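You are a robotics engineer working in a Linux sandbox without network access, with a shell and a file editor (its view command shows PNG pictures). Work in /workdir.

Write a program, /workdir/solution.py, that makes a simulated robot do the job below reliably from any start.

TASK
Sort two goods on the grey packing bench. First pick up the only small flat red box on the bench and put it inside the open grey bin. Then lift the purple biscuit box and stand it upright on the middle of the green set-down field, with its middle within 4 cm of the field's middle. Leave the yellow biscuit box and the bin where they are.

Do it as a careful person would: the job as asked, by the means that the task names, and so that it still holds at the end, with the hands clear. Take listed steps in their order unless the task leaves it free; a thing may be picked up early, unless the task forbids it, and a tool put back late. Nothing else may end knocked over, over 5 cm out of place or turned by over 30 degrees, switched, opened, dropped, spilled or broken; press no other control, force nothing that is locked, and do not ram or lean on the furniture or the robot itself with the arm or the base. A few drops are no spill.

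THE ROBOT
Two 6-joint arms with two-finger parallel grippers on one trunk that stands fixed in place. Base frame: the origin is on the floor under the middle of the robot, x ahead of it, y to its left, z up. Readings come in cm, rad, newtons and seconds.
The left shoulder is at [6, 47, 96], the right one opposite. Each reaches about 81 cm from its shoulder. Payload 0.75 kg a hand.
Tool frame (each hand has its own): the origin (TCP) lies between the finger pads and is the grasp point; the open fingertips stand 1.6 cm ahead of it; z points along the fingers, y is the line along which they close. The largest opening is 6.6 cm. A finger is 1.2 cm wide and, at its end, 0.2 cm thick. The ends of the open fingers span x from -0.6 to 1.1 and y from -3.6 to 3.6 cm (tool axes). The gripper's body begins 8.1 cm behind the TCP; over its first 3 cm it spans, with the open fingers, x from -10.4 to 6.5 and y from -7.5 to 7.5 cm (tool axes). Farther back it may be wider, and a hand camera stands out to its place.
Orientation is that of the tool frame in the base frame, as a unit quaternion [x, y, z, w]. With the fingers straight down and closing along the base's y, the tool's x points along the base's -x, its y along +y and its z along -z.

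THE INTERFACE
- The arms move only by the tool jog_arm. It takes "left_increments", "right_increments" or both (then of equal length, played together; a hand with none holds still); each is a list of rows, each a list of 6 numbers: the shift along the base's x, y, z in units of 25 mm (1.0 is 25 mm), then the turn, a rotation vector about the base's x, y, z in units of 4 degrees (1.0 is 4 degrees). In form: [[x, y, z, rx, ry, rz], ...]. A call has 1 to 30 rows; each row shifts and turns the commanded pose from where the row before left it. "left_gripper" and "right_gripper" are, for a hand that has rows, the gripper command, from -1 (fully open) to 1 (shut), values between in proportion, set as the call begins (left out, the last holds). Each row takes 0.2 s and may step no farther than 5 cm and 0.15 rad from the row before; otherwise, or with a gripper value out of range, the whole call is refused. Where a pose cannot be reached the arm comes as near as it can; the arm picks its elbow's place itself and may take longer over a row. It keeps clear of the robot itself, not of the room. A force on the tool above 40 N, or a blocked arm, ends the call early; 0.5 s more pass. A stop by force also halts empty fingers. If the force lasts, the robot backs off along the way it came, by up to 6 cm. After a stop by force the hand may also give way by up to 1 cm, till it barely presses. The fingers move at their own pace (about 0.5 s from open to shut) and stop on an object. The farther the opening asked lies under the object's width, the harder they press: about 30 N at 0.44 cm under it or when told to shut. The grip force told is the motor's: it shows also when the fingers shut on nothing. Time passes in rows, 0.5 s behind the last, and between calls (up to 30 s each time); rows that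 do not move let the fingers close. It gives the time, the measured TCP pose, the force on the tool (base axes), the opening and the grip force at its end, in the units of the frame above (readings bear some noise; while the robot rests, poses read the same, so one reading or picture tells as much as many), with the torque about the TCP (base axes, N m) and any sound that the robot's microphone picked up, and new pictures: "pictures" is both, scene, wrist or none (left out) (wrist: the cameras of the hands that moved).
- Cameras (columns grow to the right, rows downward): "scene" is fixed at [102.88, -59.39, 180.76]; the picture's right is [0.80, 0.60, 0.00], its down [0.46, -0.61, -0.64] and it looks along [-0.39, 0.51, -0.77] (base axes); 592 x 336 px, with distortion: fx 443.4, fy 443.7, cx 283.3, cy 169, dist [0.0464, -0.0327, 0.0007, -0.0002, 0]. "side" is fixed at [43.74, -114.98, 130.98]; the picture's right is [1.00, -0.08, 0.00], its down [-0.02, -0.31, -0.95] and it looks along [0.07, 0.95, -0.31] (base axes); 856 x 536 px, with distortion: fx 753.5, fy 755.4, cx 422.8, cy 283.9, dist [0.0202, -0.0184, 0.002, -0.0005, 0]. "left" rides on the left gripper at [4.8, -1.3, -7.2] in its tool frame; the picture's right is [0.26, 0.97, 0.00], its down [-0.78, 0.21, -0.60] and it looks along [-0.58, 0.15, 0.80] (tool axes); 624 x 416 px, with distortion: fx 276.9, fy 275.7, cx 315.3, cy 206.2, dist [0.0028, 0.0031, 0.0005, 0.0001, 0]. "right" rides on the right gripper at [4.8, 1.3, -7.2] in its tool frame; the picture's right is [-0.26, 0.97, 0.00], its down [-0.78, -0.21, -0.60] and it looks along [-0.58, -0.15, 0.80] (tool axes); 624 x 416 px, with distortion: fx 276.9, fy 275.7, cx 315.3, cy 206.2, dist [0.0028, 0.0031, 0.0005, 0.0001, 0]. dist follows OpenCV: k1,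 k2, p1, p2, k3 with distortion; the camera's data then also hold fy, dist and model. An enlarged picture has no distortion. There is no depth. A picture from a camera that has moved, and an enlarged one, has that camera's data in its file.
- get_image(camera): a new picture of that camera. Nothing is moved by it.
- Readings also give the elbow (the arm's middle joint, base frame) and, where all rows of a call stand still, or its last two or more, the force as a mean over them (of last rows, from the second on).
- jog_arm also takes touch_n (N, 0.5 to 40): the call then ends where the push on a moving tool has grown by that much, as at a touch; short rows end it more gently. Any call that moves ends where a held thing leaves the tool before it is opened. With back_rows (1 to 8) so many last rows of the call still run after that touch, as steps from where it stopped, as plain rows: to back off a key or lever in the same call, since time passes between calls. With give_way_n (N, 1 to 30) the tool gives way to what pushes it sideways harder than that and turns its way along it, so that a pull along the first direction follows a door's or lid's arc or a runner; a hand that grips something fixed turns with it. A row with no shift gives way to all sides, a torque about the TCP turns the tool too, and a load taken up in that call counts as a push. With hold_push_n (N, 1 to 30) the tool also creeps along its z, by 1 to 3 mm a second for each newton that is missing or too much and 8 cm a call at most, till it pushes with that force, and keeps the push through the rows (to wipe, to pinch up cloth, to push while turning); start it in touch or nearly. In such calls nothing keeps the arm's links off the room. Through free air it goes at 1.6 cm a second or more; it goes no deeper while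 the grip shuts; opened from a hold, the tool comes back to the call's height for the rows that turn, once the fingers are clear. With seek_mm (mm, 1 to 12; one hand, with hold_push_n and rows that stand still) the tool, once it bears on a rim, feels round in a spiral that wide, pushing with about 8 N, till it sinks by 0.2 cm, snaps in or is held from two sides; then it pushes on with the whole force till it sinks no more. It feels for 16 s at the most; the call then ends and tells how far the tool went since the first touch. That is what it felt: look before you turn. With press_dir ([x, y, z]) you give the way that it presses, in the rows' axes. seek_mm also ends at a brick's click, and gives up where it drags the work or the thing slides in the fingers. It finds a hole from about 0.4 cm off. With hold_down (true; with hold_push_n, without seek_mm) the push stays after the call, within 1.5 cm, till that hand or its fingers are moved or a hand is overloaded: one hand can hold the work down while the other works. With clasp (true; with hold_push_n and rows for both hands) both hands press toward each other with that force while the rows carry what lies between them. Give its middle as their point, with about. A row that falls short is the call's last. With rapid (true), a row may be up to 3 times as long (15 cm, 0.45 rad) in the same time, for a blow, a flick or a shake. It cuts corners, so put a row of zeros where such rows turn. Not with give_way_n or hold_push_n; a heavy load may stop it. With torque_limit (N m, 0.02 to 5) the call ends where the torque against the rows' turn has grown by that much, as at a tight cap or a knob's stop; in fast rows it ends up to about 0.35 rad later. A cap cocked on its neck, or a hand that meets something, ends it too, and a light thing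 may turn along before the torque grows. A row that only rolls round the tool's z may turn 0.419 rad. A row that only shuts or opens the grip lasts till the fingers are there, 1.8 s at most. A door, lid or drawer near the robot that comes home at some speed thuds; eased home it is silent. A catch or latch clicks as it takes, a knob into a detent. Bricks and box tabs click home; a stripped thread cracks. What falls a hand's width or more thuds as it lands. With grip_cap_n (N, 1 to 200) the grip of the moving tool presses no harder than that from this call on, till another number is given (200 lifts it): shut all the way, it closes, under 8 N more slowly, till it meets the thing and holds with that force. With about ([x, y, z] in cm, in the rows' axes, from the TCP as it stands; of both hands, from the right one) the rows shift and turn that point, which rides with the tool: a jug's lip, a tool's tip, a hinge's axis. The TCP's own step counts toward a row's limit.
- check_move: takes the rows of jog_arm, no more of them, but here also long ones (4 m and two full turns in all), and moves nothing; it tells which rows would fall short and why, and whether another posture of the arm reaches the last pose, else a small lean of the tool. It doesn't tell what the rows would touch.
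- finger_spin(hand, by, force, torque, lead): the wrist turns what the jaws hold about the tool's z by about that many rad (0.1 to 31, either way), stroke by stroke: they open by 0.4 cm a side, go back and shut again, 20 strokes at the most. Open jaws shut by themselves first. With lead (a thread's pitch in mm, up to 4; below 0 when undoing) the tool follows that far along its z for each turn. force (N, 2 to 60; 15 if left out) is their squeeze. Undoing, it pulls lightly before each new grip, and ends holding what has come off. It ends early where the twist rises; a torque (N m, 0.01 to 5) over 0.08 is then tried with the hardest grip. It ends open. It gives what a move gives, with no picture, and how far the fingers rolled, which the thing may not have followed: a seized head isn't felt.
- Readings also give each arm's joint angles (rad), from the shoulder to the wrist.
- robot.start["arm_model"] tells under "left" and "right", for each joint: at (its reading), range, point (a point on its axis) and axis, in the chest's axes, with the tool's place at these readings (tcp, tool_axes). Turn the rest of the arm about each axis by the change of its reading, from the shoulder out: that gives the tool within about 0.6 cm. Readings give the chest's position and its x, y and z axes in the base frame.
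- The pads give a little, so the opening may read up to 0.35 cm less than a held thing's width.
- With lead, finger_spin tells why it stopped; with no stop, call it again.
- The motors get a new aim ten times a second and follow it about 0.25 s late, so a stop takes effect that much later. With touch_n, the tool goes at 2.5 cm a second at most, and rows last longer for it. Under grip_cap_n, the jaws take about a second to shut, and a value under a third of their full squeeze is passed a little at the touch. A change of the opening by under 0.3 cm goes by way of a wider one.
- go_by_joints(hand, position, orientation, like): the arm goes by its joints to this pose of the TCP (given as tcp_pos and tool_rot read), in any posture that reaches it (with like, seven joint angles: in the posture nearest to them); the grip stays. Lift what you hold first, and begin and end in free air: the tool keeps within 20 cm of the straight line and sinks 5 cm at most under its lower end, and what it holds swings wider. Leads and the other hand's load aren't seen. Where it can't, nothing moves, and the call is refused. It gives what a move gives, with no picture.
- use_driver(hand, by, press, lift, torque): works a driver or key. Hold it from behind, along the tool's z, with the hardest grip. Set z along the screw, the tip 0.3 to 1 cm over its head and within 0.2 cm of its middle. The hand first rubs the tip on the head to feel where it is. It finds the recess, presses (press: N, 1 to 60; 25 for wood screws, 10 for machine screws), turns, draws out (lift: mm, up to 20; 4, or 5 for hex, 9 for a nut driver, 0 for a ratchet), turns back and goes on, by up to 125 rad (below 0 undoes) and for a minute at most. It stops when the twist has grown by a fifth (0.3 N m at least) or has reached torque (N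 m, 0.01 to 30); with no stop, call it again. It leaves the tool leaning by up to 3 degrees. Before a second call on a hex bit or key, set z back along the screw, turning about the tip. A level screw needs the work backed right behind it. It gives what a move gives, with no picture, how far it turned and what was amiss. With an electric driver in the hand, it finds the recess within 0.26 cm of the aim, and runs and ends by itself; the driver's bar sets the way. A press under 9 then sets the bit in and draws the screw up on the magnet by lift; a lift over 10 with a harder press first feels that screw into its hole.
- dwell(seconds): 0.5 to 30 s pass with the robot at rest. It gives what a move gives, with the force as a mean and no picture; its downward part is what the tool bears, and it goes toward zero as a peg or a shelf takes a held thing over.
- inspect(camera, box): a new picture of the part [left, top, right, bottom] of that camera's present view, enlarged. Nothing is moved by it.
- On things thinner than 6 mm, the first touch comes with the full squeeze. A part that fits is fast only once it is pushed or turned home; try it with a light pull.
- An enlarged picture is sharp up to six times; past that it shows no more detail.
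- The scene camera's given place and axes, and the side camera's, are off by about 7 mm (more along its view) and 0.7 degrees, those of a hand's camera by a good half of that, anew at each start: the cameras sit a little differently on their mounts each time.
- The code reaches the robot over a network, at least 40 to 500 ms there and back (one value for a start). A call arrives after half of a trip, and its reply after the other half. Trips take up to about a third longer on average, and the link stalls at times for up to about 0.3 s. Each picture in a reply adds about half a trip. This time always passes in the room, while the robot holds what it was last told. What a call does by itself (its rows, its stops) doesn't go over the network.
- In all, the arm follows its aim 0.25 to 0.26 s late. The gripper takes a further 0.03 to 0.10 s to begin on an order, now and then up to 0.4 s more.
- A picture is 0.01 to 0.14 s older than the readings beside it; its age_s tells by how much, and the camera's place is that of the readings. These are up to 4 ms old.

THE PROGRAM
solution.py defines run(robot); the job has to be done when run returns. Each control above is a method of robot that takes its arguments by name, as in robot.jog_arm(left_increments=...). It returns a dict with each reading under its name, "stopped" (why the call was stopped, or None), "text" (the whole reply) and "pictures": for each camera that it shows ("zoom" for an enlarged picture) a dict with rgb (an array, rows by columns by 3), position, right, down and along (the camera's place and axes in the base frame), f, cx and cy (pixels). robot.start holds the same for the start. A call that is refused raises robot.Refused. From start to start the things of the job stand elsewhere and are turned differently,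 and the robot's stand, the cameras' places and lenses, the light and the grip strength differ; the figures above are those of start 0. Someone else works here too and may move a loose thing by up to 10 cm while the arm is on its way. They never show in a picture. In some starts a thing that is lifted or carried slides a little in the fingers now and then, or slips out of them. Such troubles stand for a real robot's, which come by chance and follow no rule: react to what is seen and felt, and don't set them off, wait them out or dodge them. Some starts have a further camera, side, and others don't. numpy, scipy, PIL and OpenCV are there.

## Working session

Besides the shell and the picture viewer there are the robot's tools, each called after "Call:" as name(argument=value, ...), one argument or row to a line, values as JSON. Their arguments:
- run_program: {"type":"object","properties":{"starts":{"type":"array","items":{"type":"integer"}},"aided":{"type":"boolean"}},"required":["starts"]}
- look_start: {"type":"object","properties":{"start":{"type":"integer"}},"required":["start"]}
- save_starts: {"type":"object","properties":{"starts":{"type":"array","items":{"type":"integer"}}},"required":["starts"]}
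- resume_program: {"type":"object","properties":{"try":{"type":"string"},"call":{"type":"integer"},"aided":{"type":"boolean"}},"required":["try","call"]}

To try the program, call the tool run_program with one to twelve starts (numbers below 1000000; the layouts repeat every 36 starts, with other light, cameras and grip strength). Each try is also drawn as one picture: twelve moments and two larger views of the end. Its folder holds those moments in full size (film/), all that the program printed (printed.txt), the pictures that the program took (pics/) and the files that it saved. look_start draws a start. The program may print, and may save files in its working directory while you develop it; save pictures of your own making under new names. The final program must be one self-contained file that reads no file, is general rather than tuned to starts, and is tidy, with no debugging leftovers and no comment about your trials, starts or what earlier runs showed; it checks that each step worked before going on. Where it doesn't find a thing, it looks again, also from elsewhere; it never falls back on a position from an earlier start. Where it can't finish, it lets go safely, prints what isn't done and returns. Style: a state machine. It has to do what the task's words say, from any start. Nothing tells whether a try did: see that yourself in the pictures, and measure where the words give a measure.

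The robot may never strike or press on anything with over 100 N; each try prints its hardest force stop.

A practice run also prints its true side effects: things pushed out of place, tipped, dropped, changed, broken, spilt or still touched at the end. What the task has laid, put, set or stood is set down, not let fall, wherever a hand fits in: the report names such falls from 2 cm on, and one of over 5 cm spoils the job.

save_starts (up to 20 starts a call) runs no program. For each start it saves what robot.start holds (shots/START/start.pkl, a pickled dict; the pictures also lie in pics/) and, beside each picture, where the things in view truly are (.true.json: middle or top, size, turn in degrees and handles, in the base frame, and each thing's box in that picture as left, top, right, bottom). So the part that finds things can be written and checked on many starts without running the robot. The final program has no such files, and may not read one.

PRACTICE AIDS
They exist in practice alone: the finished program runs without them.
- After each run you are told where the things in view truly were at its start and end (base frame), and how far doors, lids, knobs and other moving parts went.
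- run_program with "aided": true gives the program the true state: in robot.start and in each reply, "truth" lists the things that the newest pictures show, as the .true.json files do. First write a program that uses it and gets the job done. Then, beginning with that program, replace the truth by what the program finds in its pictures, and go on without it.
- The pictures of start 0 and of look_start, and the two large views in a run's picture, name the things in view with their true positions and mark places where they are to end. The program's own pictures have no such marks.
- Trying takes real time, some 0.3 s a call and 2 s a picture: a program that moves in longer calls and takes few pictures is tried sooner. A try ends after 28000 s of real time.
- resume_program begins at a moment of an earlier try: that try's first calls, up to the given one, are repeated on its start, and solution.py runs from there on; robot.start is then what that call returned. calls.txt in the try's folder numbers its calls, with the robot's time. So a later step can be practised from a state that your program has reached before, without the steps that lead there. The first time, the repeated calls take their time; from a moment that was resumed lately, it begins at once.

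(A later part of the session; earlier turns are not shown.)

```bash
cd /workdir && cat src/e_plans.py dev/z_dev.py dev/util.py dev/build.sh
```

```text
# ------------------------------------------------------------------------ planning

# `grip` is the tool's pose in the box's frame, `box` where the box then is, `q` the posture.
Plan = namedtuple("Plan", "cost side grip box q")
BENCH = Box.between([10, -150, 60], [150, 150, BENCH_Z])
RED_RELEASE, RED_STANDOFF, RED_HOVER = 3.8, 3.5, 12.0
BISCUIT_DEPTH, BISCUIT_HOVER = 2.0, 5.0


def red_grip(edge, slant, along, depth, flip):
    """A pinch across the flat box's thickness, over one of its edges, with the tips that deep."""
    inward = rot_z(edge * np.pi / 2)
    tips = inward @ [depth - RED_SIZE[edge % 2] / 2, along, 0]
    return Pose(tips, tool_axes(inward @ rot_z(slant)[:, 0], flip * UP)).backed(TIP)


def biscuit_grip(end, tilt, along, flip):
    """A grip from above across the upright box's width, leaning toward one of its ends."""
    return Pose([-end * along, 0, BISCUIT_SIZE[2] / 2 - BISCUIT_DEPTH],
                tool_axes([end * np.sin(tilt), 0, -np.cos(tilt)], np.array([0, flip, 0])))


def biscuit_standoff(grip):
    """How far back from its grip the hand has its tips just over the box."""
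    return TIP + (BISCUIT_DEPTH + 1.3) / -grip.R[2, 2]


def strain(q):
    """The cost of a posture near full stretch, near the end of a joint, or with a straight wrist."""
    slack = np.minimum(q - JOINT_LOW, JOINT_HIGH - q).min()
    return (8 * max(0, 0.95 + CROOK - q[2]) ** 2 + 20 * max(0, 0.4 - slack) ** 2
            + 20 * max(0, 0.5 - abs(q[4])) ** 2)


def crowding(room, least=1.5):
    return np.inf if room < least else 0.6 * max(0, 4 - room) ** 2


def reach(side, pose, *also):
    """Strain and posture of each way to reach the pose, and from there the other poses."""
    for q in postures(side, pose, 0.14):
        others = [posture_near(side, other, q, 0.12) for other in also]
        if all(other is not None for other in others):
            yield max(map(strain, [q] + others)), q


def cheapest(plans):
    return min((plan for plan in plans if plan and plan.cost < np.inf), key=lambda plan: plan.cost, default=None)


class Planner:
    """Chooses grips and places among the things found so far."""

    def __init__(self, things, arms, cameras):
        self.things, self.arms, self.cameras = things, arms, cameras
        self.chance, self.variety = np.random.default_rng(0), 0.0

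    def whim(self):
        """A chance cost, which makes a second attempt differ from the first."""
        return self.variety * self.chance.random()

    def solids(self, side, without=()):
        """What stands in the way of this arm; "arm" in `without` leaves out the other one."""
        solids = [BENCH, PLATFORM, shoulder_solid(side)]
        if "field" in self.things:
            x, y, _ = self.things["field"].p
            solids += [Box.between([x + 9.5, -150, BENCH_Z], [150, y + 14, 87.5]),
                       Box.between([x + 27, -150, BENCH_Z], [150, 150, 94]),
                       Box.between([10, y + 72, BENCH_Z], [150, 150, 87.5])]
        else:
            solids.append(Box.between([20, -150, BENCH_Z], [150, 150, 90]))
        for name, box in self.things.items():
            if name != "field" and name not in without:
                solids += bin_walls(box) if name == "bin" else [box]
        if "arm" not in without:
            other = self.arms[OTHER[side]]
            solids += arm_solids(other.side, other.q, other.opening)
        return solids

    def space(self, side, without=(), **options):
        return Space(side, self.solids(side, without), **options)

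    def turning(self, side, q):
        return 0.06 * np.abs(q - self.arms[side].q).sum()

    def look(self, plan, space):
        """A posture some way short of the grip from which the hand's camera sees the box."""
        goal, points = plan.box @ plan.grip, plan.box.edge_points()
        rises = (5.0, 2.5) if abs(goal.R[2, 2]) < 0.3 else (0.0, 2.5)
        looks = []
        for back, across, rise in itertools.product((11.0, 8.5), (0.0, 3.5, 7.0), rises):
            pose = goal.backed(back).shifted(across * goal.R[:, 0] + rise * UP)
            q = posture_near(plan.side, pose, plan.q, 0.14)
            if q is not None:
                unseen = self.cameras[plan.side].in_tool.unseen(pose.to_own(points)).mean()
                cost = 8 * unseen + 0.05 * across + 0.1 * abs(rise - rises[0]) + 0.3 * strain(q)
                looks.append(plan._replace(cost=cost + crowding(space.room(q) - 1.0), q=q))
        return cheapest(looks)

    def pinch(self):
        """How to take the flat box off the upright one, if possible with a hand that reaches the bin."""
        red, biscuit = self.things["red"], self.things["biscuit"]
        support, fingers = red.inverse() @ biscuit, finger_points(OPEN)
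        spaces = {side: self.space(side, ["red", "biscuit"]) for side in SHOULDER}
        plans = []
        for edge, slant, along, flip in itertools.product(range(4), np.radians(np.arange(-60, 61, 15)),
                                                          (0, -2.5, 2.5), (1, -1)):
            depth = next((depth for depth in np.arange(2.6, 1.25, -0.1) if support.distance(
                red_grip(edge, slant, along, depth, flip).to_base(fingers)).min() > 0.45), None)
            if depth is None:
                continue
            grip = red_grip(edge, slant, along, depth, flip)
            pose = red @ grip
            cost = 2 * max(0, 2.2 - depth) + 0.1 * abs(along + 2.5 * np.sin(slant)) + slant ** 2 + self.whim()
            cost += crowding(biscuit.distance(pose.to_base(HAND_BODY_POINTS)).min() + 1.0)
            for side, space in spaces.items():
                for effort, q in reach(side, pose, pose.backed(RED_STANDOFF), pose.shifted(6 * UP)):
                    room = min(space.room(q), space.gap(pose.backed(RED_STANDOFF).to_base(space.points)))
                    plans.append(Plan(cost + effort + crowding(room) + self.turning(side, q), side, grip, red, q))
        ranked = []
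        for side in SHOULDER:
            space = self.space(side)
            own = sorted((plan for plan in plans if plan.side == side and plan.cost < np.inf), key=lambda p: p.cost)
            for plan in itertools.islice((plan for plan in own if self.look(plan, space)), 6):
                lay = self.lay(side, plan.grip)
                ranked.append(plan._replace(cost=plan.cost + min(lay.cost if lay else np.inf, 3.5)))
        return cheapest(ranked)

    def lay(self, side, grip):
        """How to stand the held flat box on the bin's floor, at a slope, so that it tips flat."""
        tub = self.things["bin"]
        space = self.space(side, ["red", "arm"], opening=RED_RELEASE)
        inner = BIN_SIZE[:2] / 2 - BIN_WALL
        best = Plan(np.inf, side, grip, None, None)
        for edge, face in itertools.product(range(4), (1, -1)):
            frame = rot_z(edge * np.pi / 2) @ np.diag([1, face, face])
            if frame[:, 0] @ grip.R[:, 2] < 0.45:
                continue
            half = RED_SIZE[edge % 2] / 2
            for heading, u, v in itertools.product(np.radians(np.arange(0, 360, 15)), (0, -3, 3, -6, 6), (0, -1.5, 1.5)):
                flat = Box([u, v, 0], rot_z(heading) @ frame.T, RED_SIZE)
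                margin = (inner - np.abs(flat.corners()[:, :2])).min()
                fit = crowding(margin + 0.6, 2.0) + 0.3 * (face < 0) + self.whim()
                foot = tub.to_base([u + half * np.cos(heading), v + half * np.sin(heading), BIN_FLOOR - BIN_SIZE[2] / 2])
                for slope in np.radians([35, 43, 51, 60, 70]):
                    cost = fit + 0.25 * half * np.sin(slope)
                    if cost >= best.cost:
                        break
                    R = tub.R @ rot_z(heading) @ rot_y(slope)
                    box = Box(foot + R @ [-half, 0, RED_SIZE[2] / 2], R @ frame.T, RED_SIZE)
                    pose = box @ grip
                    for effort, q in reach(side, pose, pose.shifted(RED_HOVER * UP), pose.backed(5.0)):
                        if cost + effort < best.cost:
                            total = cost + effort + crowding(space.room(q))
                            best = min(best, Plan(total, side, grip, box, q), key=lambda plan: plan.cost)
        return cheapest([best])

    def hand_over(self, giver, grip):
        """Plans for the giving and the taking hand, with a grip that suits the bin if there is one."""
        taker = OTHER[giver]
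        lays, grips = {}, []
        for edge, slant, flip in itertools.product(range(4), (0, -25, 25), (1, -1)):
            other = red_grip(edge, np.radians(slant), 0, 3.0, flip)
            if clearance(other.to_base(finger_points(OPEN)), [grip @ part for part in finger_solids(OPEN)]) < 1.2:
                continue
            if (edge % 2, slant * flip) not in lays:
                lay = self.lay(taker, other)
                lays[edge % 2, slant * flip] = lay.cost if lay else 20.0
            grips.append((lays[edge % 2, slant * flip] + 0.01 * abs(slant), other))
        fixed = {side: self.solids(side, ["red", "arm"]) for side in SHOULDER}
        giving_space, options = Space(giver, fixed[giver]), []
        for x, y, z, yaw in itertools.product((30, 37, 44), (-14, 0, 14), (100, 106), np.radians(np.arange(0, 360, 20))):
            box = Box([x, y, z], rot_z(yaw), RED_SIZE)
            for effort, q in reach(giver, box @ grip, (box @ grip).backed(7.0)):
                give = Plan(effort + crowding(giving_space.room(q) - 2.0) + self.turning(giver, q), giver, grip, box, q)
                for lay_cost, other in grips if give.cost < np.inf else ():
                    for effort, q in reach(taker, box @ other, (box @ other).backed(9.0)):
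                        cost = give.cost + lay_cost + effort + self.turning(taker, q) + self.whim()
                        options.append((give, Plan(cost, taker, other, box, q)))
        best = (np.inf, None)
        for give, take in sorted(options, key=lambda option: option[1].cost):
            if take.cost >= best[0]:
                break
            partner = arm_solids(giver, give.q, OPEN)[:-len(finger_solids(OPEN))]
            space = Space(taker, fixed[taker] + partner)
            cost = take.cost + crowding(space.room(take.q) - 1.5)
            if cost < best[0] and self.look(take, space):
                best = (cost, (give, take))
        return best[1]

    def biscuit_grips(self, biscuit):
        """The ways to grip the upright box where it stands, the best first."""
        plans = []
        for side in SHOULDER:
            space = self.space(side, ["biscuit"])
            for end, tilt, along, flip in itertools.product((1, -1), np.radians([0, 15, 30, 42, 54]), (0, 2, 4), (1, -1)):
                grip = biscuit_grip(end, tilt, along, flip)
                pose = biscuit @ grip
                cost = 1.2 * tilt ** 2 + 0.05 * along ** 2 + self.whim()
                cost += crowding(biscuit.distance(pose.to_base(HAND_BODY_POINTS)).min() + 1.5, 2.5)
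                for effort, q in reach(side, pose, pose.backed(8.5), pose.shifted(BISCUIT_HOVER * UP)):
                    plans.append(Plan(cost + effort + crowding(space.room(q)) + self.turning(side, q),
                                      side, grip, biscuit, q))
        return sorted((plan for plan in plans if plan.cost < np.inf), key=lambda plan: plan.cost)

    def stand(self, side, grip, boxes, start):
        """The best of these places (cost, box) for the held upright box, coming from the posture `start`."""
        space, plans = self.space(side, ["biscuit", "arm"]), []
        for cost, box in boxes:
            pose = box @ grip
            for effort, q in reach(side, pose, pose.backed(biscuit_standoff(grip)), pose.shifted(BISCUIT_HOVER * UP)):
                beside = space.gap(box.shifted(5 * UP).edge_points())
                total = cost + effort + crowding(space.room(q)) + crowding(beside + 1.0) + 0.15 * np.abs(q - start).sum()
                plans.append(Plan(total, side, grip, box, q))
        return cheapest(plans)

    def field_places(self):
        field = self.things["field"]
        return [(0.8 * np.hypot(*shift) + 0.3 * abs(np.sin(2 * turn)),
                 Box.standing(field.p[:2] + shift, field.yaw + turn, BISCUIT_SIZE))
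                for shift in ((0, 0), (-1.2, 0), (-0.8, -1.2)) for turn in np.radians(np.arange(0, 360, 15))]

    def bench_places(self):
        """Places on the near side of the field, where the bench is bare."""
        field = self.things["field"]
        return [(0.0, Box.standing(field.p[:2] + shift, yaw, BISCUIT_SIZE))
                for shift in itertools.product((-22, -14, -6), (-8, 2, 12)) for yaw in np.arange(12) * np.pi / 6]

    def move_to_field(self, biscuit, tries=14):
        """Plans to grip the upright box and to stand it on the field with the same grip."""
        best, places = (np.inf, None), self.field_places()
        for take in self.biscuit_grips(biscuit):
            if take.cost >= best[0] or not tries:
                break
            put = self.stand(take.side, take.grip, places, take.q)
            if put and self.look(take, self.space(take.side, ["biscuit"])):
                best = min(best, (take.cost + put.cost, (take, put)), key=lambda option: option[0])
                tries -= 1
        return best

    def move_biscuit(self):
        """Plans to take the upright box to the field, or else to a place from which that can be done."""
        biscuit = self.things["biscuit"]
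        direct = self.move_to_field(biscuit)
        if direct[0] < 9:
            return direct[1]
        onward = {}
        for _, box in self.bench_places():
            key = (*box.p[:2].round(), round(np.degrees(box.yaw)) % 180)
            if key not in onward:
                onward[key] = self.move_to_field(box, tries=1)[0]
        places = [(onward[(*box.p[:2].round(), round(np.degrees(box.yaw)) % 180)], box) for _, box in self.bench_places()]
        options = [direct]
        for take in self.biscuit_grips(biscuit)[:8]:
            put = self.stand(take.side, take.grip, [place for place in places if place[0] < 9], take.q)
            if put and self.look(take, self.space(take.side, ["biscuit"])):
                options.append((take.cost + put.cost + 2, (take, put)))
        return min(options, key=lambda option: option[0])[1]




# ---- development wrapper (not part of the final program)
import pickle as _pk, traceback as _tb, time as _tm
_LOG=[]; _NOW=[0.0]; _PIC=[0]; _FITS=[]
np.set_printoptions(precision=2,suppress=True,linewidth=200)
class _Rec:
    def __init__(s,robot): s._r=robot; s.start=robot.start; s.Refused=robot.Refused; s.n=0
    def __getattr__(s,k):
        def call(**kw):
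            try: r=getattr(s._r,k)(**kw)
            except s.Refused as e:
                _LOG.append((k,kw,str(e))); raise
            _LOG.append((k,kw,r)); _NOW[0]=r.get('time',_NOW[0])
            if r.get('stopped') or 'out of reach' in r['text']: print('   !!',k,r.get('stopped'),r['text'][:300].replace('\n',' '))
            return r
        return call
def _wrap(cls,name,after,before=None):
    f=getattr(cls,name)
    def g(self,*a,**k):
        if before: before(self,*a,**k)
        r=f(self,*a,**k)
        if after: after(self,r,*a,**k)
        return r
    setattr(cls,name,g)
def _fol(s,r,path):
    rep=_LOG[-1][2]; g=tool_pose(s.side,path[-1])
    print('   #%d %.0f %s n%d at'%(len(_LOG),_NOW[0],s.side[0],len(path)),s.tool.p,'err',s.tool.p-g.p,'dq',np.rint((s.q-path[-1])*1000).astype(int),'way',''.join('-+'[w] for w in s.way),'F',rep[s.side+'_ft_force'],'o',s.opening)
_wrap(Arm,'follow',_fol)
_wrap(Arm,'set_fingers',lambda s,r,o:print('   #%d fingers'%len(_LOG),s.side,o,s.opening,_LOG[-1][2][s.side+'_grip_force']))
_wrap(Arm,'swing',lambda s,r,g:print('   swing',s.side,np.rint((s.q-g)*1000).astype(int)))
_wrap(Arm,'feel',lambda s,r,*a,**k:print('  feel',r))
_wrap(Fit,'__init__',lambda s,r,*a,**k:_FITS.append(s))
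def _bx(b): return '%s yaw %.0f tilt %.1f'%(b.p,np.degrees(b.yaw),np.degrees(np.arccos(min(1,abs(b.R[2,2])))))
def _refit(s,r,side,names,boxes,first):
    f=[f for f in _FITS if f.boxes is r][0]
    print('  refit #%d'%len(_LOG),side,names,_bx(r[0]),'d',r[0].p-boxes[0].p,'match',np.array(f.match),f.hits,'mount',s.cameras[side].mount.p-s.cameras[side].given.p)
_wrap(Job,'refit',_refit)
_wrap(Job,'compare_load',lambda s,r,*a:print('  compare_load #%d'%len(_LOG),s.source[a[0]],[(round(f.match[0],2),f.hits[0]) for f in _FITS[-5:]]))
_wrap(Job,'compare_cameras',lambda s,r,*a:print('  compare_cameras #%d'%len(_LOG),np.array(_FITS[-1].match),_FITS[-1].hits))
_wrap(Job,'reframe',lambda s,r,c,d:print('  reframe',c,d,'now',s.drift[c]))
_wrap(Job,'check_hold',lambda s,r:print('  hold #%d'%len(_LOG),'x',_FITS[-1].x[:3],np.degrees(_FITS[-1].x[3:6]),np.array(_FITS[-1].match),_FITS[-1].hits,'o',s.arms[s.held.side].opening))
for _n in ('find_bin','find_field'):
    def _mk(f,n):
        def g(*a,**k):
            r=f(*a,**k); print('  %s #%d'%(n,len(_LOG)),_bx(r[0]),'q %.2f'%r[1]); return r
        return g
    FINDERS[_n[5:]]=(_mk(globals()[_n],_n),FINDERS[_n[5:]][1])
_wrap(Job,'seek_goods',lambda s,r,n,v:print('  goods #%d'%len(_LOG),n,{k:_bx(b) for k,b in r.items()}))
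_STATES=[]
for _n in [n for n in ('survey','pinch_red','route_red','pass_red','lay_red','grip_biscuit','stand_biscuit','recover','give_up') if hasattr(Job,n)]:
    _wrap(Job,_n,None,(lambda n:lambda s,*a:(print('STATE',n,'#%d t=%.0f'%(len(_LOG),_NOW[0])),_STATES.append(n)))(_n))
def run(robot):
    import io,contextlib
    rec=_Rec(robot); buf=io.StringIO()
    with contextlib.redirect_stdout(buf):
        try: Job(rec).run()
        except Exception: _tb.print_exc(file=buf)
    open('trace.txt','w').write(buf.getvalue())
    _pk.dump((dict(robot.start),_LOG),open('log.pkl','wb'))
    print('\n'.join([l for l in buf.getvalue().splitlines() if not l.startswith((' ','STATE'))][-8:]))
    print(' '.join(n[:2]+n.partition('_')[2][:1] for n in _STATES),'t=%.0f'%_NOW[0])
import sys,pickle,json,glob,time; sys.path.insert(0,'/workdir/dev')
from sol import *
def q_of(h,r): return np.delete(np.array(r[h+'_joint angles']),2)*JOINT_SIGNS[h]
def pose_of(h,r): return Pose(r[h+'_tcp_pos'],Rotation.from_quat(r[h+'_tool_rot']).as_matrix())
def tbox(t):
    if 'top' in t: return Box.standing(t['top'],np.radians(t['yaw']),FIELD_SIZE)
    if 'bin' in t['name']: return Box.standing(t['centre'],np.radians(t['yaw']+90),BIN_SIZE)
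    return Box(t['centre'],rot_z(np.radians(t['yaw'])),t['size'])
def load(i):
    s=pickle.load(open(f'/workdir/shots/{i}/start.pkl','rb')); T=json.load(open(f'/workdir/shots/{i}/pics/000_scene.true.json'))['things']
    return s,[tbox(t) for t in T[:4]]
def draw(im,view,b,col=(0,255,0),S=1):
    u=(view.project(b.corners())+.5)*S-.5
    for i in range(8):
        for j in range(i):
            if bin(i^j).count('1')==1: cv2.line(im,tuple(np.clip(u[i]*16,-1e6,1e6).astype(int)),tuple(np.clip(u[j]*16,-1e6,1e6).astype(int)),col,1,cv2.LINE_AA,4)
def dyaw(a,b): return (np.degrees(a.yaw-b.yaw)+90)%180-90
def sheet(ims,n,name='/tmp/a.png',size=None):
    size=size or ims[0].shape[1::-1]
    ims=[cv2.resize(i,size,interpolation=cv2.INTER_AREA) for i in ims]; ims+=[ims[0]*0]*(-len(ims)%n)
    cv2.imwrite(name,np.vstack([np.hstack(ims[k:k+n]) for k in range(0,len(ims),n)]))
def view_of(s,cam,r=None,key=None):
    return View((r or s)['pictures'][key or cam],white_balance(s['pictures'][cam]))
def runlog(name):
    d=glob.glob(f'/workdir/runs/{name}*')[0]
    return pickle.load(open(d+'/log.pkl','rb'))
def pic(L,n):
    return list(L[1][n-1][2]['pictures'].items())[0]
def bgr(v): return np.clip(v.rgb[...,::-1],0,255).astype(np.uint8).copy()
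def cam_of(L,n): return L[1][n-1][1]['camera']
def raw_view(L,n): return View(pic(L,n)[1],white_balance(L[0]['pictures'][cam_of(L,n)]))
cd /workdir; cat src/*.py > dev/sol.py; cat dev/sol.py dev/z_dev.py > dev/soldev.py
```

```bash
cd /workdir && sh dev/build.sh && cp dev/soldev.py solution.py
```

```text
(no output)
```

Call:
run_program(
  starts=[0,2,3,4,5,6,7,8,9,10,11,13],
)

```text
start 0: the program ran to its end; ended at 1156 s after 494 calls; force stops 0; side effects: red box is still touched; picture: runs/013_start0/film.png
truly, at the start (base frame, cm): small red box middle [52.2, -5.9, 88.5], turned 88.0 degrees; grey order bin middle [70.7, 23.5, 81.2], turned 169.0 degrees; biscuit box middle [52.2, -5.9, 82.0], turned -2.0 degrees; green set-down field top [64.5, -13.0, 76.5], turned -90.0 degrees; front clamp lever middle [68.3, -76.0, 84.1], turned to -25.0 degrees (shut -25.0, open 25.0)
truly, at the end (base frame, cm): small red box middle [42.9, 14.6, 104.6], turned 80.0 degrees; grey order bin middle [70.7, 23.5, 81.2], turned 169.0 degrees; biscuit box middle [52.2, -5.9, 82.0], turned -2.0 degrees; green set-down field top [64.5, -13.0, 76.5], turned -90.0 degrees
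truly, parts that move: front clamp lever turns from -25 (shut) to 25 (open) degrees: -25 at the start, -25 to -25 on the way, -25 at the end; start button slides from 0 (shut) to 5 (open) mm: -0 at the start, -0 to -0 on the way, -0 at the end; shipping box lid turns from 0 (shut) to 112 (open) degrees: -0 at the start, -0 to -0 on the way, -0 at the end; stop button slides from 0 (shut) to 5 (open) mm: -0 at the start, -0 to -0 on the way, -0 at the end; jog button slides from 0 (shut) to 5 (open) mm: -0 at the start, -0 to -0 on the way, -0 at the end; main switch turns from 0 (shut) to 90 (open) degrees: 90 at the start, 90 to 90 on the way, 90 at the end; reset button slides from 0 (shut) to 5 (open) mm: -0 at the start, -0 to -0 on the way, -0 at the end
Not done
su pir ror par ror par ror par ror par ror par ror par ror par ror par ror par ror par ror par ror par ror par ror par ror par ror par ror par ror par ror par ror par ror par ror par ror par ror par ror par ror par ror par ror par ror par ror par ror par ror par ror par ror giu t=1155

start 2: the program ran to its end; ended at 212 s after 116 calls; force stops 0; side effects: none; picture: runs/013_start2/film.png
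truly, at the start (base frame, cm): small red box middle [34.0, -23.2, 88.5], turned 163.0 degrees; grey order bin middle [65.3, 8.1, 81.2], turned 88.0 degrees; biscuit box middle [34.0, -23.2, 82.0], turned 73.0 degrees; green set-down field top [64.5, -18.0, 76.5], turned -90.0 degrees
truly, at the end (base frame, cm): small red box middle [58.8, 9.1, 78.0], turned 95.0 degrees; grey order bin middle [65.3, 8.1, 81.2], turned 88.0 degrees; biscuit box middle [64.7, -18.6, 82.0], turned 178.0 degrees; green set-down field top [64.5, -18.0, 76.5], turned -90.0 degrees
truly, parts that move: start button slides from 0 (shut) to 5 (open) mm: -0 at the start, -0 to -0 on the way, -0 at the end; stop button slides from 0 (shut) to 5 (open) mm: -0 at the start, -0 to -0 on the way, -0 at the end; jog button slides from 0 (shut) to 5 (open) mm: -0 at the start, -0 to -0 on the way, -0 at the end; shipping box lid turns from 0 (shut) to 112 (open) degrees: -0 at the start, -0 to -0 on the way, -0 at the end; reset button slides from 0 (shut) to 5 (open) mm: -0 at the start, -0 to -0 on the way, -0 at the end; main switch turns from 0 (shut) to 90 (open) degrees: 90 at the start, 90 to 90 on the way, 90 at the end
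The red box is in the bin and the purple box stands on the field.
su pir ror par ror lar su grb stb su t=210

start 3: the program ran to its end; ended at 186 s after 114 calls; force stops 0; side effects: none; picture: runs/013_start3/film.png
truly, at the start (base frame, cm): small red box middle [48.0, -2.4, 88.5], turned -81.0 degrees; grey order bin middle [49.9, 22.5, 81.2], turned 27.0 degrees; biscuit box middle [48.0, -2.4, 82.0], turned -171.0 degrees; green set-down field top [59.5, -23.0, 76.5], turned -90.0 degrees
truly, at the end (base frame, cm): small red box middle [52.3, 18.1, 78.0], turned -60.0 degrees; grey order bin middle [49.9, 22.5, 81.2], turned 27.0 degrees; biscuit box middle [60.7, -22.1, 82.0], turned -180.0 degrees; green set-down field top [59.5, -23.0, 76.5], turned -90.0 degrees; biscuit box middle [57.0, 57.7, 82.0], turned -84.0 degrees
truly, parts that move: shipping box lid turns from 0 (shut) to 112 (open) degrees: -0 at the start, -0 to -0 on the way, -0 at the end; start button slides from 0 (shut) to 5 (open) mm: -0 at the start, -0 to -0 on the way, -0 at the end; stop button slides from 0 (shut) to 5 (open) mm: -0 at the start, -0 to -0 on the way, -0 at the end; main switch turns from 0 (shut) to 90 (open) degrees: 90 at the start, 90 to 90 on the way, 90 at the end; jog button slides from 0 (shut) to 5 (open) mm: -0 at the start, -0 to -0 on the way, -0 at the end; lane selector turns from -60 (shut) to 60 (open) degrees: -60 at the start, -60 to -60 on the way, -60 at the end; reset button slides from 0 (shut) to 5 (open) mm: -0 at the start, -0 to -0 on the way, -0 at the end
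The red box is in the bin and the purple box stands on the field.
su pir ror par ror lar su grb stb su t=186

start 4: the program ran to its end; ended at 263 s after 166 calls; force stops 0; side effects: none; picture: runs/013_start4/film.png
truly, at the start (base frame, cm): small red box middle [33.8, -18.0, 88.5], turned -41.0 degrees; grey order bin middle [42.3, 13.2, 81.2], turned 162.0 degrees; biscuit box middle [33.8, -18.0, 82.0], turned -131.0 degrees; green set-down field top [59.5, -23.0, 76.5], turned -90.0 degrees
truly, at the end (base frame, cm): small red box middle [43.8, 15.6, 78.0], turned -113.0 degrees; grey order bin middle [42.3, 13.2, 81.2], turned 162.0 degrees; biscuit box middle [59.5, -23.7, 82.0], turned 5.0 degrees; green set-down field top [59.5, -23.0, 76.5], turned -90.0 degrees; biscuit box middle [57.0, 48.9, 82.0], turned -84.0 degrees
truly, parts that move: start button slides from 0 (shut) to 5 (open) mm: -0 at the start, -0 to -0 on the way, -0 at the end; shipping box lid turns from 0 (shut) to 112 (open) degrees: -0 at the start, -0 to -0 on the way, -0 at the end; stop button slides from 0 (shut) to 5 (open) mm: -0 at the start, -0 to -0 on the way, -0 at the end; main switch turns from 0 (shut) to 90 (open) degrees: 90 at the start, 90 to 90 on the way, 90 at the end; jog button slides from 0 (shut) to 5 (open) mm: -0 at the start, -0 to -0 on the way, -0 at the end; check scale tare button slides from 0 (shut) to 2 (open) mm: -0 at the start, -0 to -0 on the way, -0 at the end; lane selector turns from -60 (shut) to 60 (open) degrees: -60 at the start, -60 to -60 on the way, -60 at the end; reset button slides from 0 (shut) to 5 (open) mm: -0 at the start, -0 to -0 on the way, -0 at the end
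pass_red: the left hand does not see the red box where it should be
lay_red: it found no way there; nothing moved
grip_biscuit: the right hand does not see the purple box where it should be
The red box is in the bin and the purple box stands on the field.
su pir ror par re ror par ror lar re ror lar su grb re su grb stb su t=262

start 5: the program ran to its end; ended at 322 s after 163 calls; force stops 0; side effects: none; picture: runs/013_start5/film.png
truly, at the start (base frame, cm): small red box middle [48.1, -28.8, 88.5], turned -44.0 degrees; grey order bin middle [64.8, 9.9, 81.2], turned -114.0 degrees; biscuit box middle [48.1, -28.8, 82.0], turned -134.0 degrees; green set-down field top [59.5, -18.0, 76.5], turned -90.0 degrees
truly, at the end (base frame, cm): small red box middle [58.5, 12.6, 78.0], turned 73.0 degrees; grey order bin middle [64.2, 8.9, 81.2], turned -112.0 degrees; biscuit box middle [59.7, -17.9, 82.0], turned -133.0 degrees; green set-down field top [59.5, -18.0, 76.5], turned -90.0 degrees
truly, parts that move: start button slides from 0 (shut) to 5 (open) mm: -0 at the start, -0 to -0 on the way, -0 at the end; shipping box lid turns from 0 (shut) to 112 (open) degrees: -0 at the start, -0 to -0 on the way, -0 at the end; stop button slides from 0 (shut) to 5 (open) mm: -0 at the start, -0 to -0 on the way, -0 at the end; jog button slides from 0 (shut) to 5 (open) mm: -0 at the start, -0 to -0 on the way, -0 at the end; main switch turns from 0 (shut) to 90 (open) degrees: 90 at the start, 90 to 90 on the way, 90 at the end; reset button slides from 0 (shut) to 5 (open) mm: -0 at the start, -0 to -0 on the way, -0 at the end; lane selector turns from -60 (shut) to 60 (open) degrees: -60 at the start, -60 to -60 on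 the way, -60 at the end
lay_red: the box does not come to rest where it should
lay_red: the box does not come to rest where it should
grip_biscuit: the right hand does not see the purple box where it should be
The red box is in the bin and the purple box stands on the field.
su pir ror par ror lar re ror lar re ror lar su grb re su grb stb su t=320

start 6: the program ran to its end; ended at 164 s after 104 calls; force stops 0; side effects: none; picture: runs/013_start6/film.png
truly, at the start (base frame, cm): small red box middle [27.2, -20.0, 88.5], turned -114.0 degrees; grey order bin middle [34.5, 16.1, 81.2], turned 85.0 degrees; biscuit box middle [27.2, -20.0, 82.0], turned 156.0 degrees; green set-down field top [54.5, -13.0, 76.5], turned -90.0 degrees; stop button middle [69.0, -40.0, 82.9], slid to -0.0 (shut 0.0, open 0.5); start button middle [69.0, -33.8, 82.9], slid to -0.0 (shut 0.0, open 0.5); jog button middle [69.0, -46.2, 82.9], slid to -0.0 (shut 0.0, open 0.5); reset button middle [69.0, -52.4, 82.9], slid to -0.0 (shut 0.0, open 0.5); emergency stop knob middle [69.0, -62.2, 84.8], slid to 0.0 (shut 0.0, open 1.3); lane selector middle [77.0, -44.0, 83.2], turned to -60.0 degrees (shut -60.0, open 60.0); main switch middle [77.0, -34.6, 83.2], turned to 90.0 degrees (shut 0.0, open 90.0); direction selector middle [77.0, -53.9, 83.2], turned to 45.0 degrees (shut -45.0, open 45.0); shipping box lid middle [74.2, -13.0, 85.3], turned to -0.0 degrees (shut 0.0, open 112.0)
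truly, at the end (base frame, cm): small red box middle [29.9, 17.5, 78.0], turned 174.0 degrees; grey order bin middle [34.5, 16.1, 81.2], turned 85.0 degrees; biscuit box middle [54.6, -13.0, 82.0], turned 73.0 degrees; green set-down field top [54.5, -13.0, 76.5], turned -90.0 degrees; biscuit box middle [48.1, 54.0, 82.0], turned -84.0 degrees
truly, parts that move: stop button slides from 0 (shut) to 5 (open) mm: -0 at the start, -0 to -0 on the way, -0 at the end; start button slides from 0 (shut) to 5 (open) mm: -0 at the start, -0 to -0 on the way, -0 at the end; jog button slides from 0 (shut) to 5 (open) mm: -0 at the start, -0 to -0 on the way, -0 at the end; reset button slides from 0 (shut) to 5 (open) mm: -0 at the start, -0 to -0 on the way, -0 at the end; emergency stop knob slides from 0 (shut) to 13 (open) mm: 0 at the start, 0 to 0 on the way, 0 at the end; lane selector turns from -60 (shut) to 60 (open) degrees: -60 at the start, -60 to -60 on the way, -60 at the end; main switch turns from 0 (shut) to 90 (open) degrees: 90 at the start, 90 to 90 on the way, 90 at the end; direction selector turns from -45 (shut) to 45 (open) degrees: 45 at the start, 45 to 45 on the way, 45 at the end
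The red box is in the bin and the purple box stands on the field.
su pir ror lar su grb stb su t=163

start 7: the program ran to its end; ended at 320 s after 174 calls; force stops 0; side effects: none; picture: runs/013_start7/film.png
truly, at the start (base frame, cm): small red box middle [41.6, -2.9, 88.5], turned 41.0 degrees; grey order bin middle [53.7, 37.9, 81.2], turned -18.0 degrees; biscuit box middle [41.6, -2.9, 82.0], turned -49.0 degrees; green set-down field top [59.5, -13.0, 76.5], turned -90.0 degrees
truly, at the end (base frame, cm): small red box middle [54.2, 31.6, 78.0], turned 74.0 degrees; grey order bin middle [53.7, 37.9, 81.2], turned -18.0 degrees; biscuit box middle [59.8, -12.5, 82.0], turned -121.0 degrees; green set-down field top [59.5, -13.0, 76.5], turned -90.0 degrees
truly, parts that move: jog button slides from 0 (shut) to 5 (open) mm: -0 at the start, -0 to -0 on the way, -0 at the end; reset button slides from 0 (shut) to 5 (open) mm: -0 at the start, -0 to -0 on the way, -0 at the end; stop button slides from 0 (shut) to 5 (open) mm: -0 at the start, -0 to -0 on the way, -0 at the end; emergency stop knob slides from 0 (shut) to 13 (open) mm: 0 at the start, 0 to 0 on the way, 0 at the end; front clamp lever turns from -25 (shut) to 25 (open) degrees: -25 at the start, -25 to -25 on the way, -25 at the end; start button slides from 0 (shut) to 5 (open) mm: -0 at the start, -0 to -0 on the way, -0 at the end; back clamp lever turns from -25 (shut) to 25 (open) degrees: -25 at the start, -25 to -25 on the way, -25 at the end; main switch turns from 0 (shut) to 90 (open) degrees: 90 at the start, 90 to 90 on the way, 90 at the end
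grip_biscuit: the right hand does not see the purple box where it should be
The red box is in the bin and the purple box stands on the field.
su pir ror par ror lar su grb re su grb stb su grb stb su t=318

start 8: the program ran to its end; ended at 192 s after 124 calls; force stops 0; side effects: none; picture: runs/013_start8/film.png
truly, at the start (base frame, cm): small red box middle [34.1, -24.7, 88.5], turned -175.0 degrees; grey order bin middle [47.6, 10.8, 81.2], turned -3.0 degrees; biscuit box middle [34.1, -24.7, 82.0], turned 95.0 degrees; green set-down field top [59.5, -13.0, 76.5], turned -90.0 degrees
truly, at the end (base frame, cm): small red box middle [48.2, 6.3, 78.0], turned 86.0 degrees; grey order bin middle [47.6, 10.8, 81.2], turned -3.0 degrees; biscuit box middle [58.5, -14.4, 82.0], turned 177.0 degrees; green set-down field top [59.5, -13.0, 76.5], turned -90.0 degrees; biscuit box middle [57.0, 44.3, 82.0], turned -84.0 degrees
truly, parts that move: start button slides from 0 (shut) to 5 (open) mm: -0 at the start, -0 to -0 on the way, -0 at the end; stop button slides from 0 (shut) to 5 (open) mm: -0 at the start, -0 to -0 on the way, -0 at the end; jog button slides from 0 (shut) to 5 (open) mm: -0 at the start, -0 to -0 on the way, -0 at the end; reset button slides from 0 (shut) to 5 (open) mm: -0 at the start, -0 to -0 on the way, -0 at the end; main switch turns from 0 (shut) to 90 (open) degrees: 90 at the start, 90 to 90 on the way, 90 at the end; shipping box lid turns from 0 (shut) to 112 (open) degrees: -0 at the start, -0 to -0 on the way, -0 at the end; lane selector turns from -60 (shut) to 60 (open) degrees: -60 at the start, -60 to -60 on the way, -60 at the end; emergency stop knob slides from 0 (shut) to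 13 (open) mm: 0 at the start, 0 to 0 on the way, 0 at the end
The red box is in the bin and the purple box stands on the field.
su pir ror par ror lar su grb stb su t=191

start 9: the program ran to its end; ended at 754 s after 520 calls; force stops 0; side effects: biscuit box broken; biscuit box is still touched; picture: runs/013_start9/film.png
truly, at the start (base frame, cm): small red box middle [52.3, -1.3, 88.5], turned 59.0 degrees; grey order bin middle [51.6, 25.1, 81.2], turned 120.0 degrees; biscuit box middle [52.3, -1.3, 82.0], turned -31.0 degrees; green set-down field top [59.5, -18.0, 76.5], turned -90.0 degrees
truly, at the end (base frame, cm): small red box middle [55.6, 24.9, 78.0], turned -148.0 degrees; grey order bin middle [51.6, 25.1, 81.2], turned 120.0 degrees; biscuit box middle [46.2, -6.8, 82.0], turned -27.0 degrees; green set-down field top [59.5, -18.0, 76.5], turned -90.0 degrees; shipping box lid middle [79.2, -18.0, 85.3], turned to -0.0 degrees (shut 0.0, open 112.0); shipping box middle [79.5, -18.0, 80.7], turned -90.0 degrees; biscuit box middle [57.0, 57.6, 82.0], turned -84.0 degrees; start button middle [74.0, -38.8, 82.9], slid to -0.0 (shut 0.0, open 0.5)
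truly, parts that move: reset button slides from 0 (shut) to 5 (open) mm: -0 at the start, -0 to -0 on the way, -0 at the end; stop button slides from 0 (shut) to 5 (open) mm: -0 at the start, -0 to -0 on the way, -0 at the end; emergency stop knob slides from 0 (shut) to 13 (open) mm: 0 at the start, 0 to 0 on the way, 0 at the end; start button slides from 0 (shut) to 5 (open) mm: -0 at the start, -0 to -0 on the way, -0 at the end; front clamp lever turns from -25 (shut) to 25 (open) degrees: -25 at the start, -25 to -25 on the way, -25 at the end; direction selector turns from -45 (shut) to 45 (open) degrees: 45 at the start, 45 to 45 on the way, 45 at the end; main switch turns from 0 (shut) to 90 (open) degrees: 90 at the start, 90 to 90 on the way, 90 at the end; shipping box lid turns from 0 (shut) to 112 (open) degrees: -0 at the start, -0 to -0 on the way, -0 at the end
grip_biscuit: the fingers did not close on the purple box
grip_biscuit: the fingers did not close on the purple box
grip_biscuit: the fingers did not close on the purple box
grip_biscuit: the fingers did not close on the purple box
grip_biscuit: the fingers did not close on the purple box
grip_biscuit: the fingers did not close on the purple box
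grip_biscuit: the fingers did not close on the purple box
Not done
su pir ror par ror lar su grb stb su grb re su grb re su grb re su grb re su grb re su grb re su grb re su grb re su grb re su grb re su grb re su grb re su grb giu t=754

start 10: the program ran to its end; ended at 1100 s after 527 calls; force stops 0; side effects: red box is still touched; picture: runs/013_start10/film.png
truly, at the start (base frame, cm): small red box middle [38.0, -22.4, 88.5], turned -47.0 degrees; grey order bin middle [61.7, 2.4, 81.2], turned 17.0 degrees; biscuit box middle [38.0, -22.4, 82.0], turned -137.0 degrees; green set-down field top [64.5, -23.0, 76.5], turned -90.0 degrees
truly, at the end (base frame, cm): small red box middle [42.0, 15.7, 105.2], turned -97.0 degrees; grey order bin middle [61.7, 2.4, 81.2], turned 17.0 degrees; biscuit box middle [38.0, -22.4, 82.0], turned -137.0 degrees; green set-down field top [64.5, -23.0, 76.5], turned -90.0 degrees; biscuit box middle [62.0, 35.0, 82.0], turned -84.0 degrees
truly, parts that move: start button slides from 0 (shut) to 5 (open) mm: -0 at the start, -0 to -0 on the way, -0 at the end; stop button slides from 0 (shut) to 5 (open) mm: -0 at the start, -0 to -0 on the way, -0 at the end; jog button slides from 0 (shut) to 5 (open) mm: -0 at the start, -0 to -0 on the way, -0 at the end; shipping box lid turns from 0 (shut) to 112 (open) degrees: -0 at the start, -0 to -0 on the way, -0 at the end; main switch turns from 0 (shut) to 90 (open) degrees: 90 at the start, 90 to 90 on the way, 90 at the end; reset button slides from 0 (shut) to 5 (open) mm: -0 at the start, -0 to -0 on the way, -0 at the end
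Not done
su pir ror par ror par ror par ror par ror par ror par ror par ror par ror par ror par ror par ror par ror par ror par ror par ror par ror par ror par ror par ror par ror par ror par ror par ror par ror par ror par ror par ror par ror par ror par ror par ror par ror par ror giu t=1100

start 11: the program ran to its end; ended at 191 s after 111 calls; force stops 0; side effects: none; picture: runs/013_start11/film.png
truly, at the start (base frame, cm): small red box middle [29.3, -6.7, 88.5], turned -11.0 degrees; grey order bin middle [36.1, 16.2, 81.2], turned 92.0 degrees; biscuit box middle [29.3, -6.7, 82.0], turned -101.0 degrees; green set-down field top [54.5, -13.0, 76.5], turned -90.0 degrees
truly, at the end (base frame, cm): small red box middle [40.6, 16.7, 78.0], turned 5.0 degrees; grey order bin middle [36.1, 16.2, 81.2], turned 92.0 degrees; biscuit box middle [53.6, -13.7, 82.0], turned -118.0 degrees; green set-down field top [54.5, -13.0, 76.5], turned -90.0 degrees; biscuit box middle [47.0, 54.0, 82.0], turned -84.0 degrees
truly, parts that move: start button slides from 0 (shut) to 5 (open) mm: -0 at the start, -0 to -0 on the way, -0 at the end; shipping box lid turns from 0 (shut) to 112 (open) degrees: -0 at the start, -0 to -0 on the way, -0 at the end; stop button slides from 0 (shut) to 5 (open) mm: -0 at the start, -0 to -0 on the way, -0 at the end; main switch turns from 0 (shut) to 90 (open) degrees: 90 at the start, 90 to 90 on the way, 90 at the end; jog button slides from 0 (shut) to 5 (open) mm: -0 at the start, -0 to -0 on the way, -0 at the end; lane selector turns from -60 (shut) to 60 (open) degrees: -60 at the start, -60 to -60 on the way, -60 at the end; reset button slides from 0 (shut) to 5 (open) mm: -0 at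 the start, -0 to -0 on the way, -0 at the end
The red box is in the bin and the purple box stands on the field.
su pir ror par ror lar su grb stb su t=190

start 13: the program ran to its end; ended at 663 s after 286 calls; force stops 0; side effects: none; picture: runs/013_start13/film.png
truly, at the start (base frame, cm): small red box middle [29.3, 5.2, 88.5], turned 70.0 degrees; grey order bin middle [40.0, 29.8, 81.2], turned 42.0 degrees; biscuit box middle [29.3, 5.2, 82.0], turned -20.0 degrees; green set-down field top [54.5, -23.0, 76.5], turned -90.0 degrees
truly, at the end (base frame, cm): small red box middle [41.0, 30.3, 78.0], turned -129.0 degrees; grey order bin middle [40.0, 29.8, 81.2], turned 42.0 degrees; biscuit box middle [54.9, -23.5, 82.0], turned -91.0 degrees; green set-down field top [54.5, -23.0, 76.5], turned -90.0 degrees; biscuit box middle [52.0, 60.1, 82.0], turned -84.0 degrees
truly, parts that move: shipping box lid turns from 0 (shut) to 112 (open) degrees: -0 at the start, -0 to -0 on the way, -0 at the end; start button slides from 0 (shut) to 5 (open) mm: -0 at the start, -0 to -0 on the way, -0 at the end; stop button slides from 0 (shut) to 5 (open) mm: -0 at the start, -0 to -0 on the way, -0 at the end; main switch turns from 0 (shut) to 90 (open) degrees: 90 at the start, 90 to 90 on the way, 90 at the end; jog button slides from 0 (shut) to 5 (open) mm: -0 at the start, -0 to -0 on the way, -0 at the end; lane selector turns from -60 (shut) to 60 (open) degrees: -60 at the start, -60 to -60 on the way, -60 at the end; reset button slides from 0 (shut) to 5 (open) mm: -0 at the start, -0 to -0 on the way, -0 at the end
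pass_red: the left hand does not see the red box where it should be
pass_red: the left hand does not see the red box where it should be
pass_red: the left hand does not see the red box where it should be
pass_red: the left hand does not see the red box where it should be
pass_red: the left hand does not see the red box where it should be
pass_red: the left hand does not see the red box where it should be
pass_red: the left hand does not see the red box where it should be
The red box is in the bin and the purple box stands on the field.
su pir ror par re ror par re ror par re ror par re ror par re ror par re ror par re ror par re ror par re ror par re ror par re ror par ror lar su grb stb su grb stb su t=661
```

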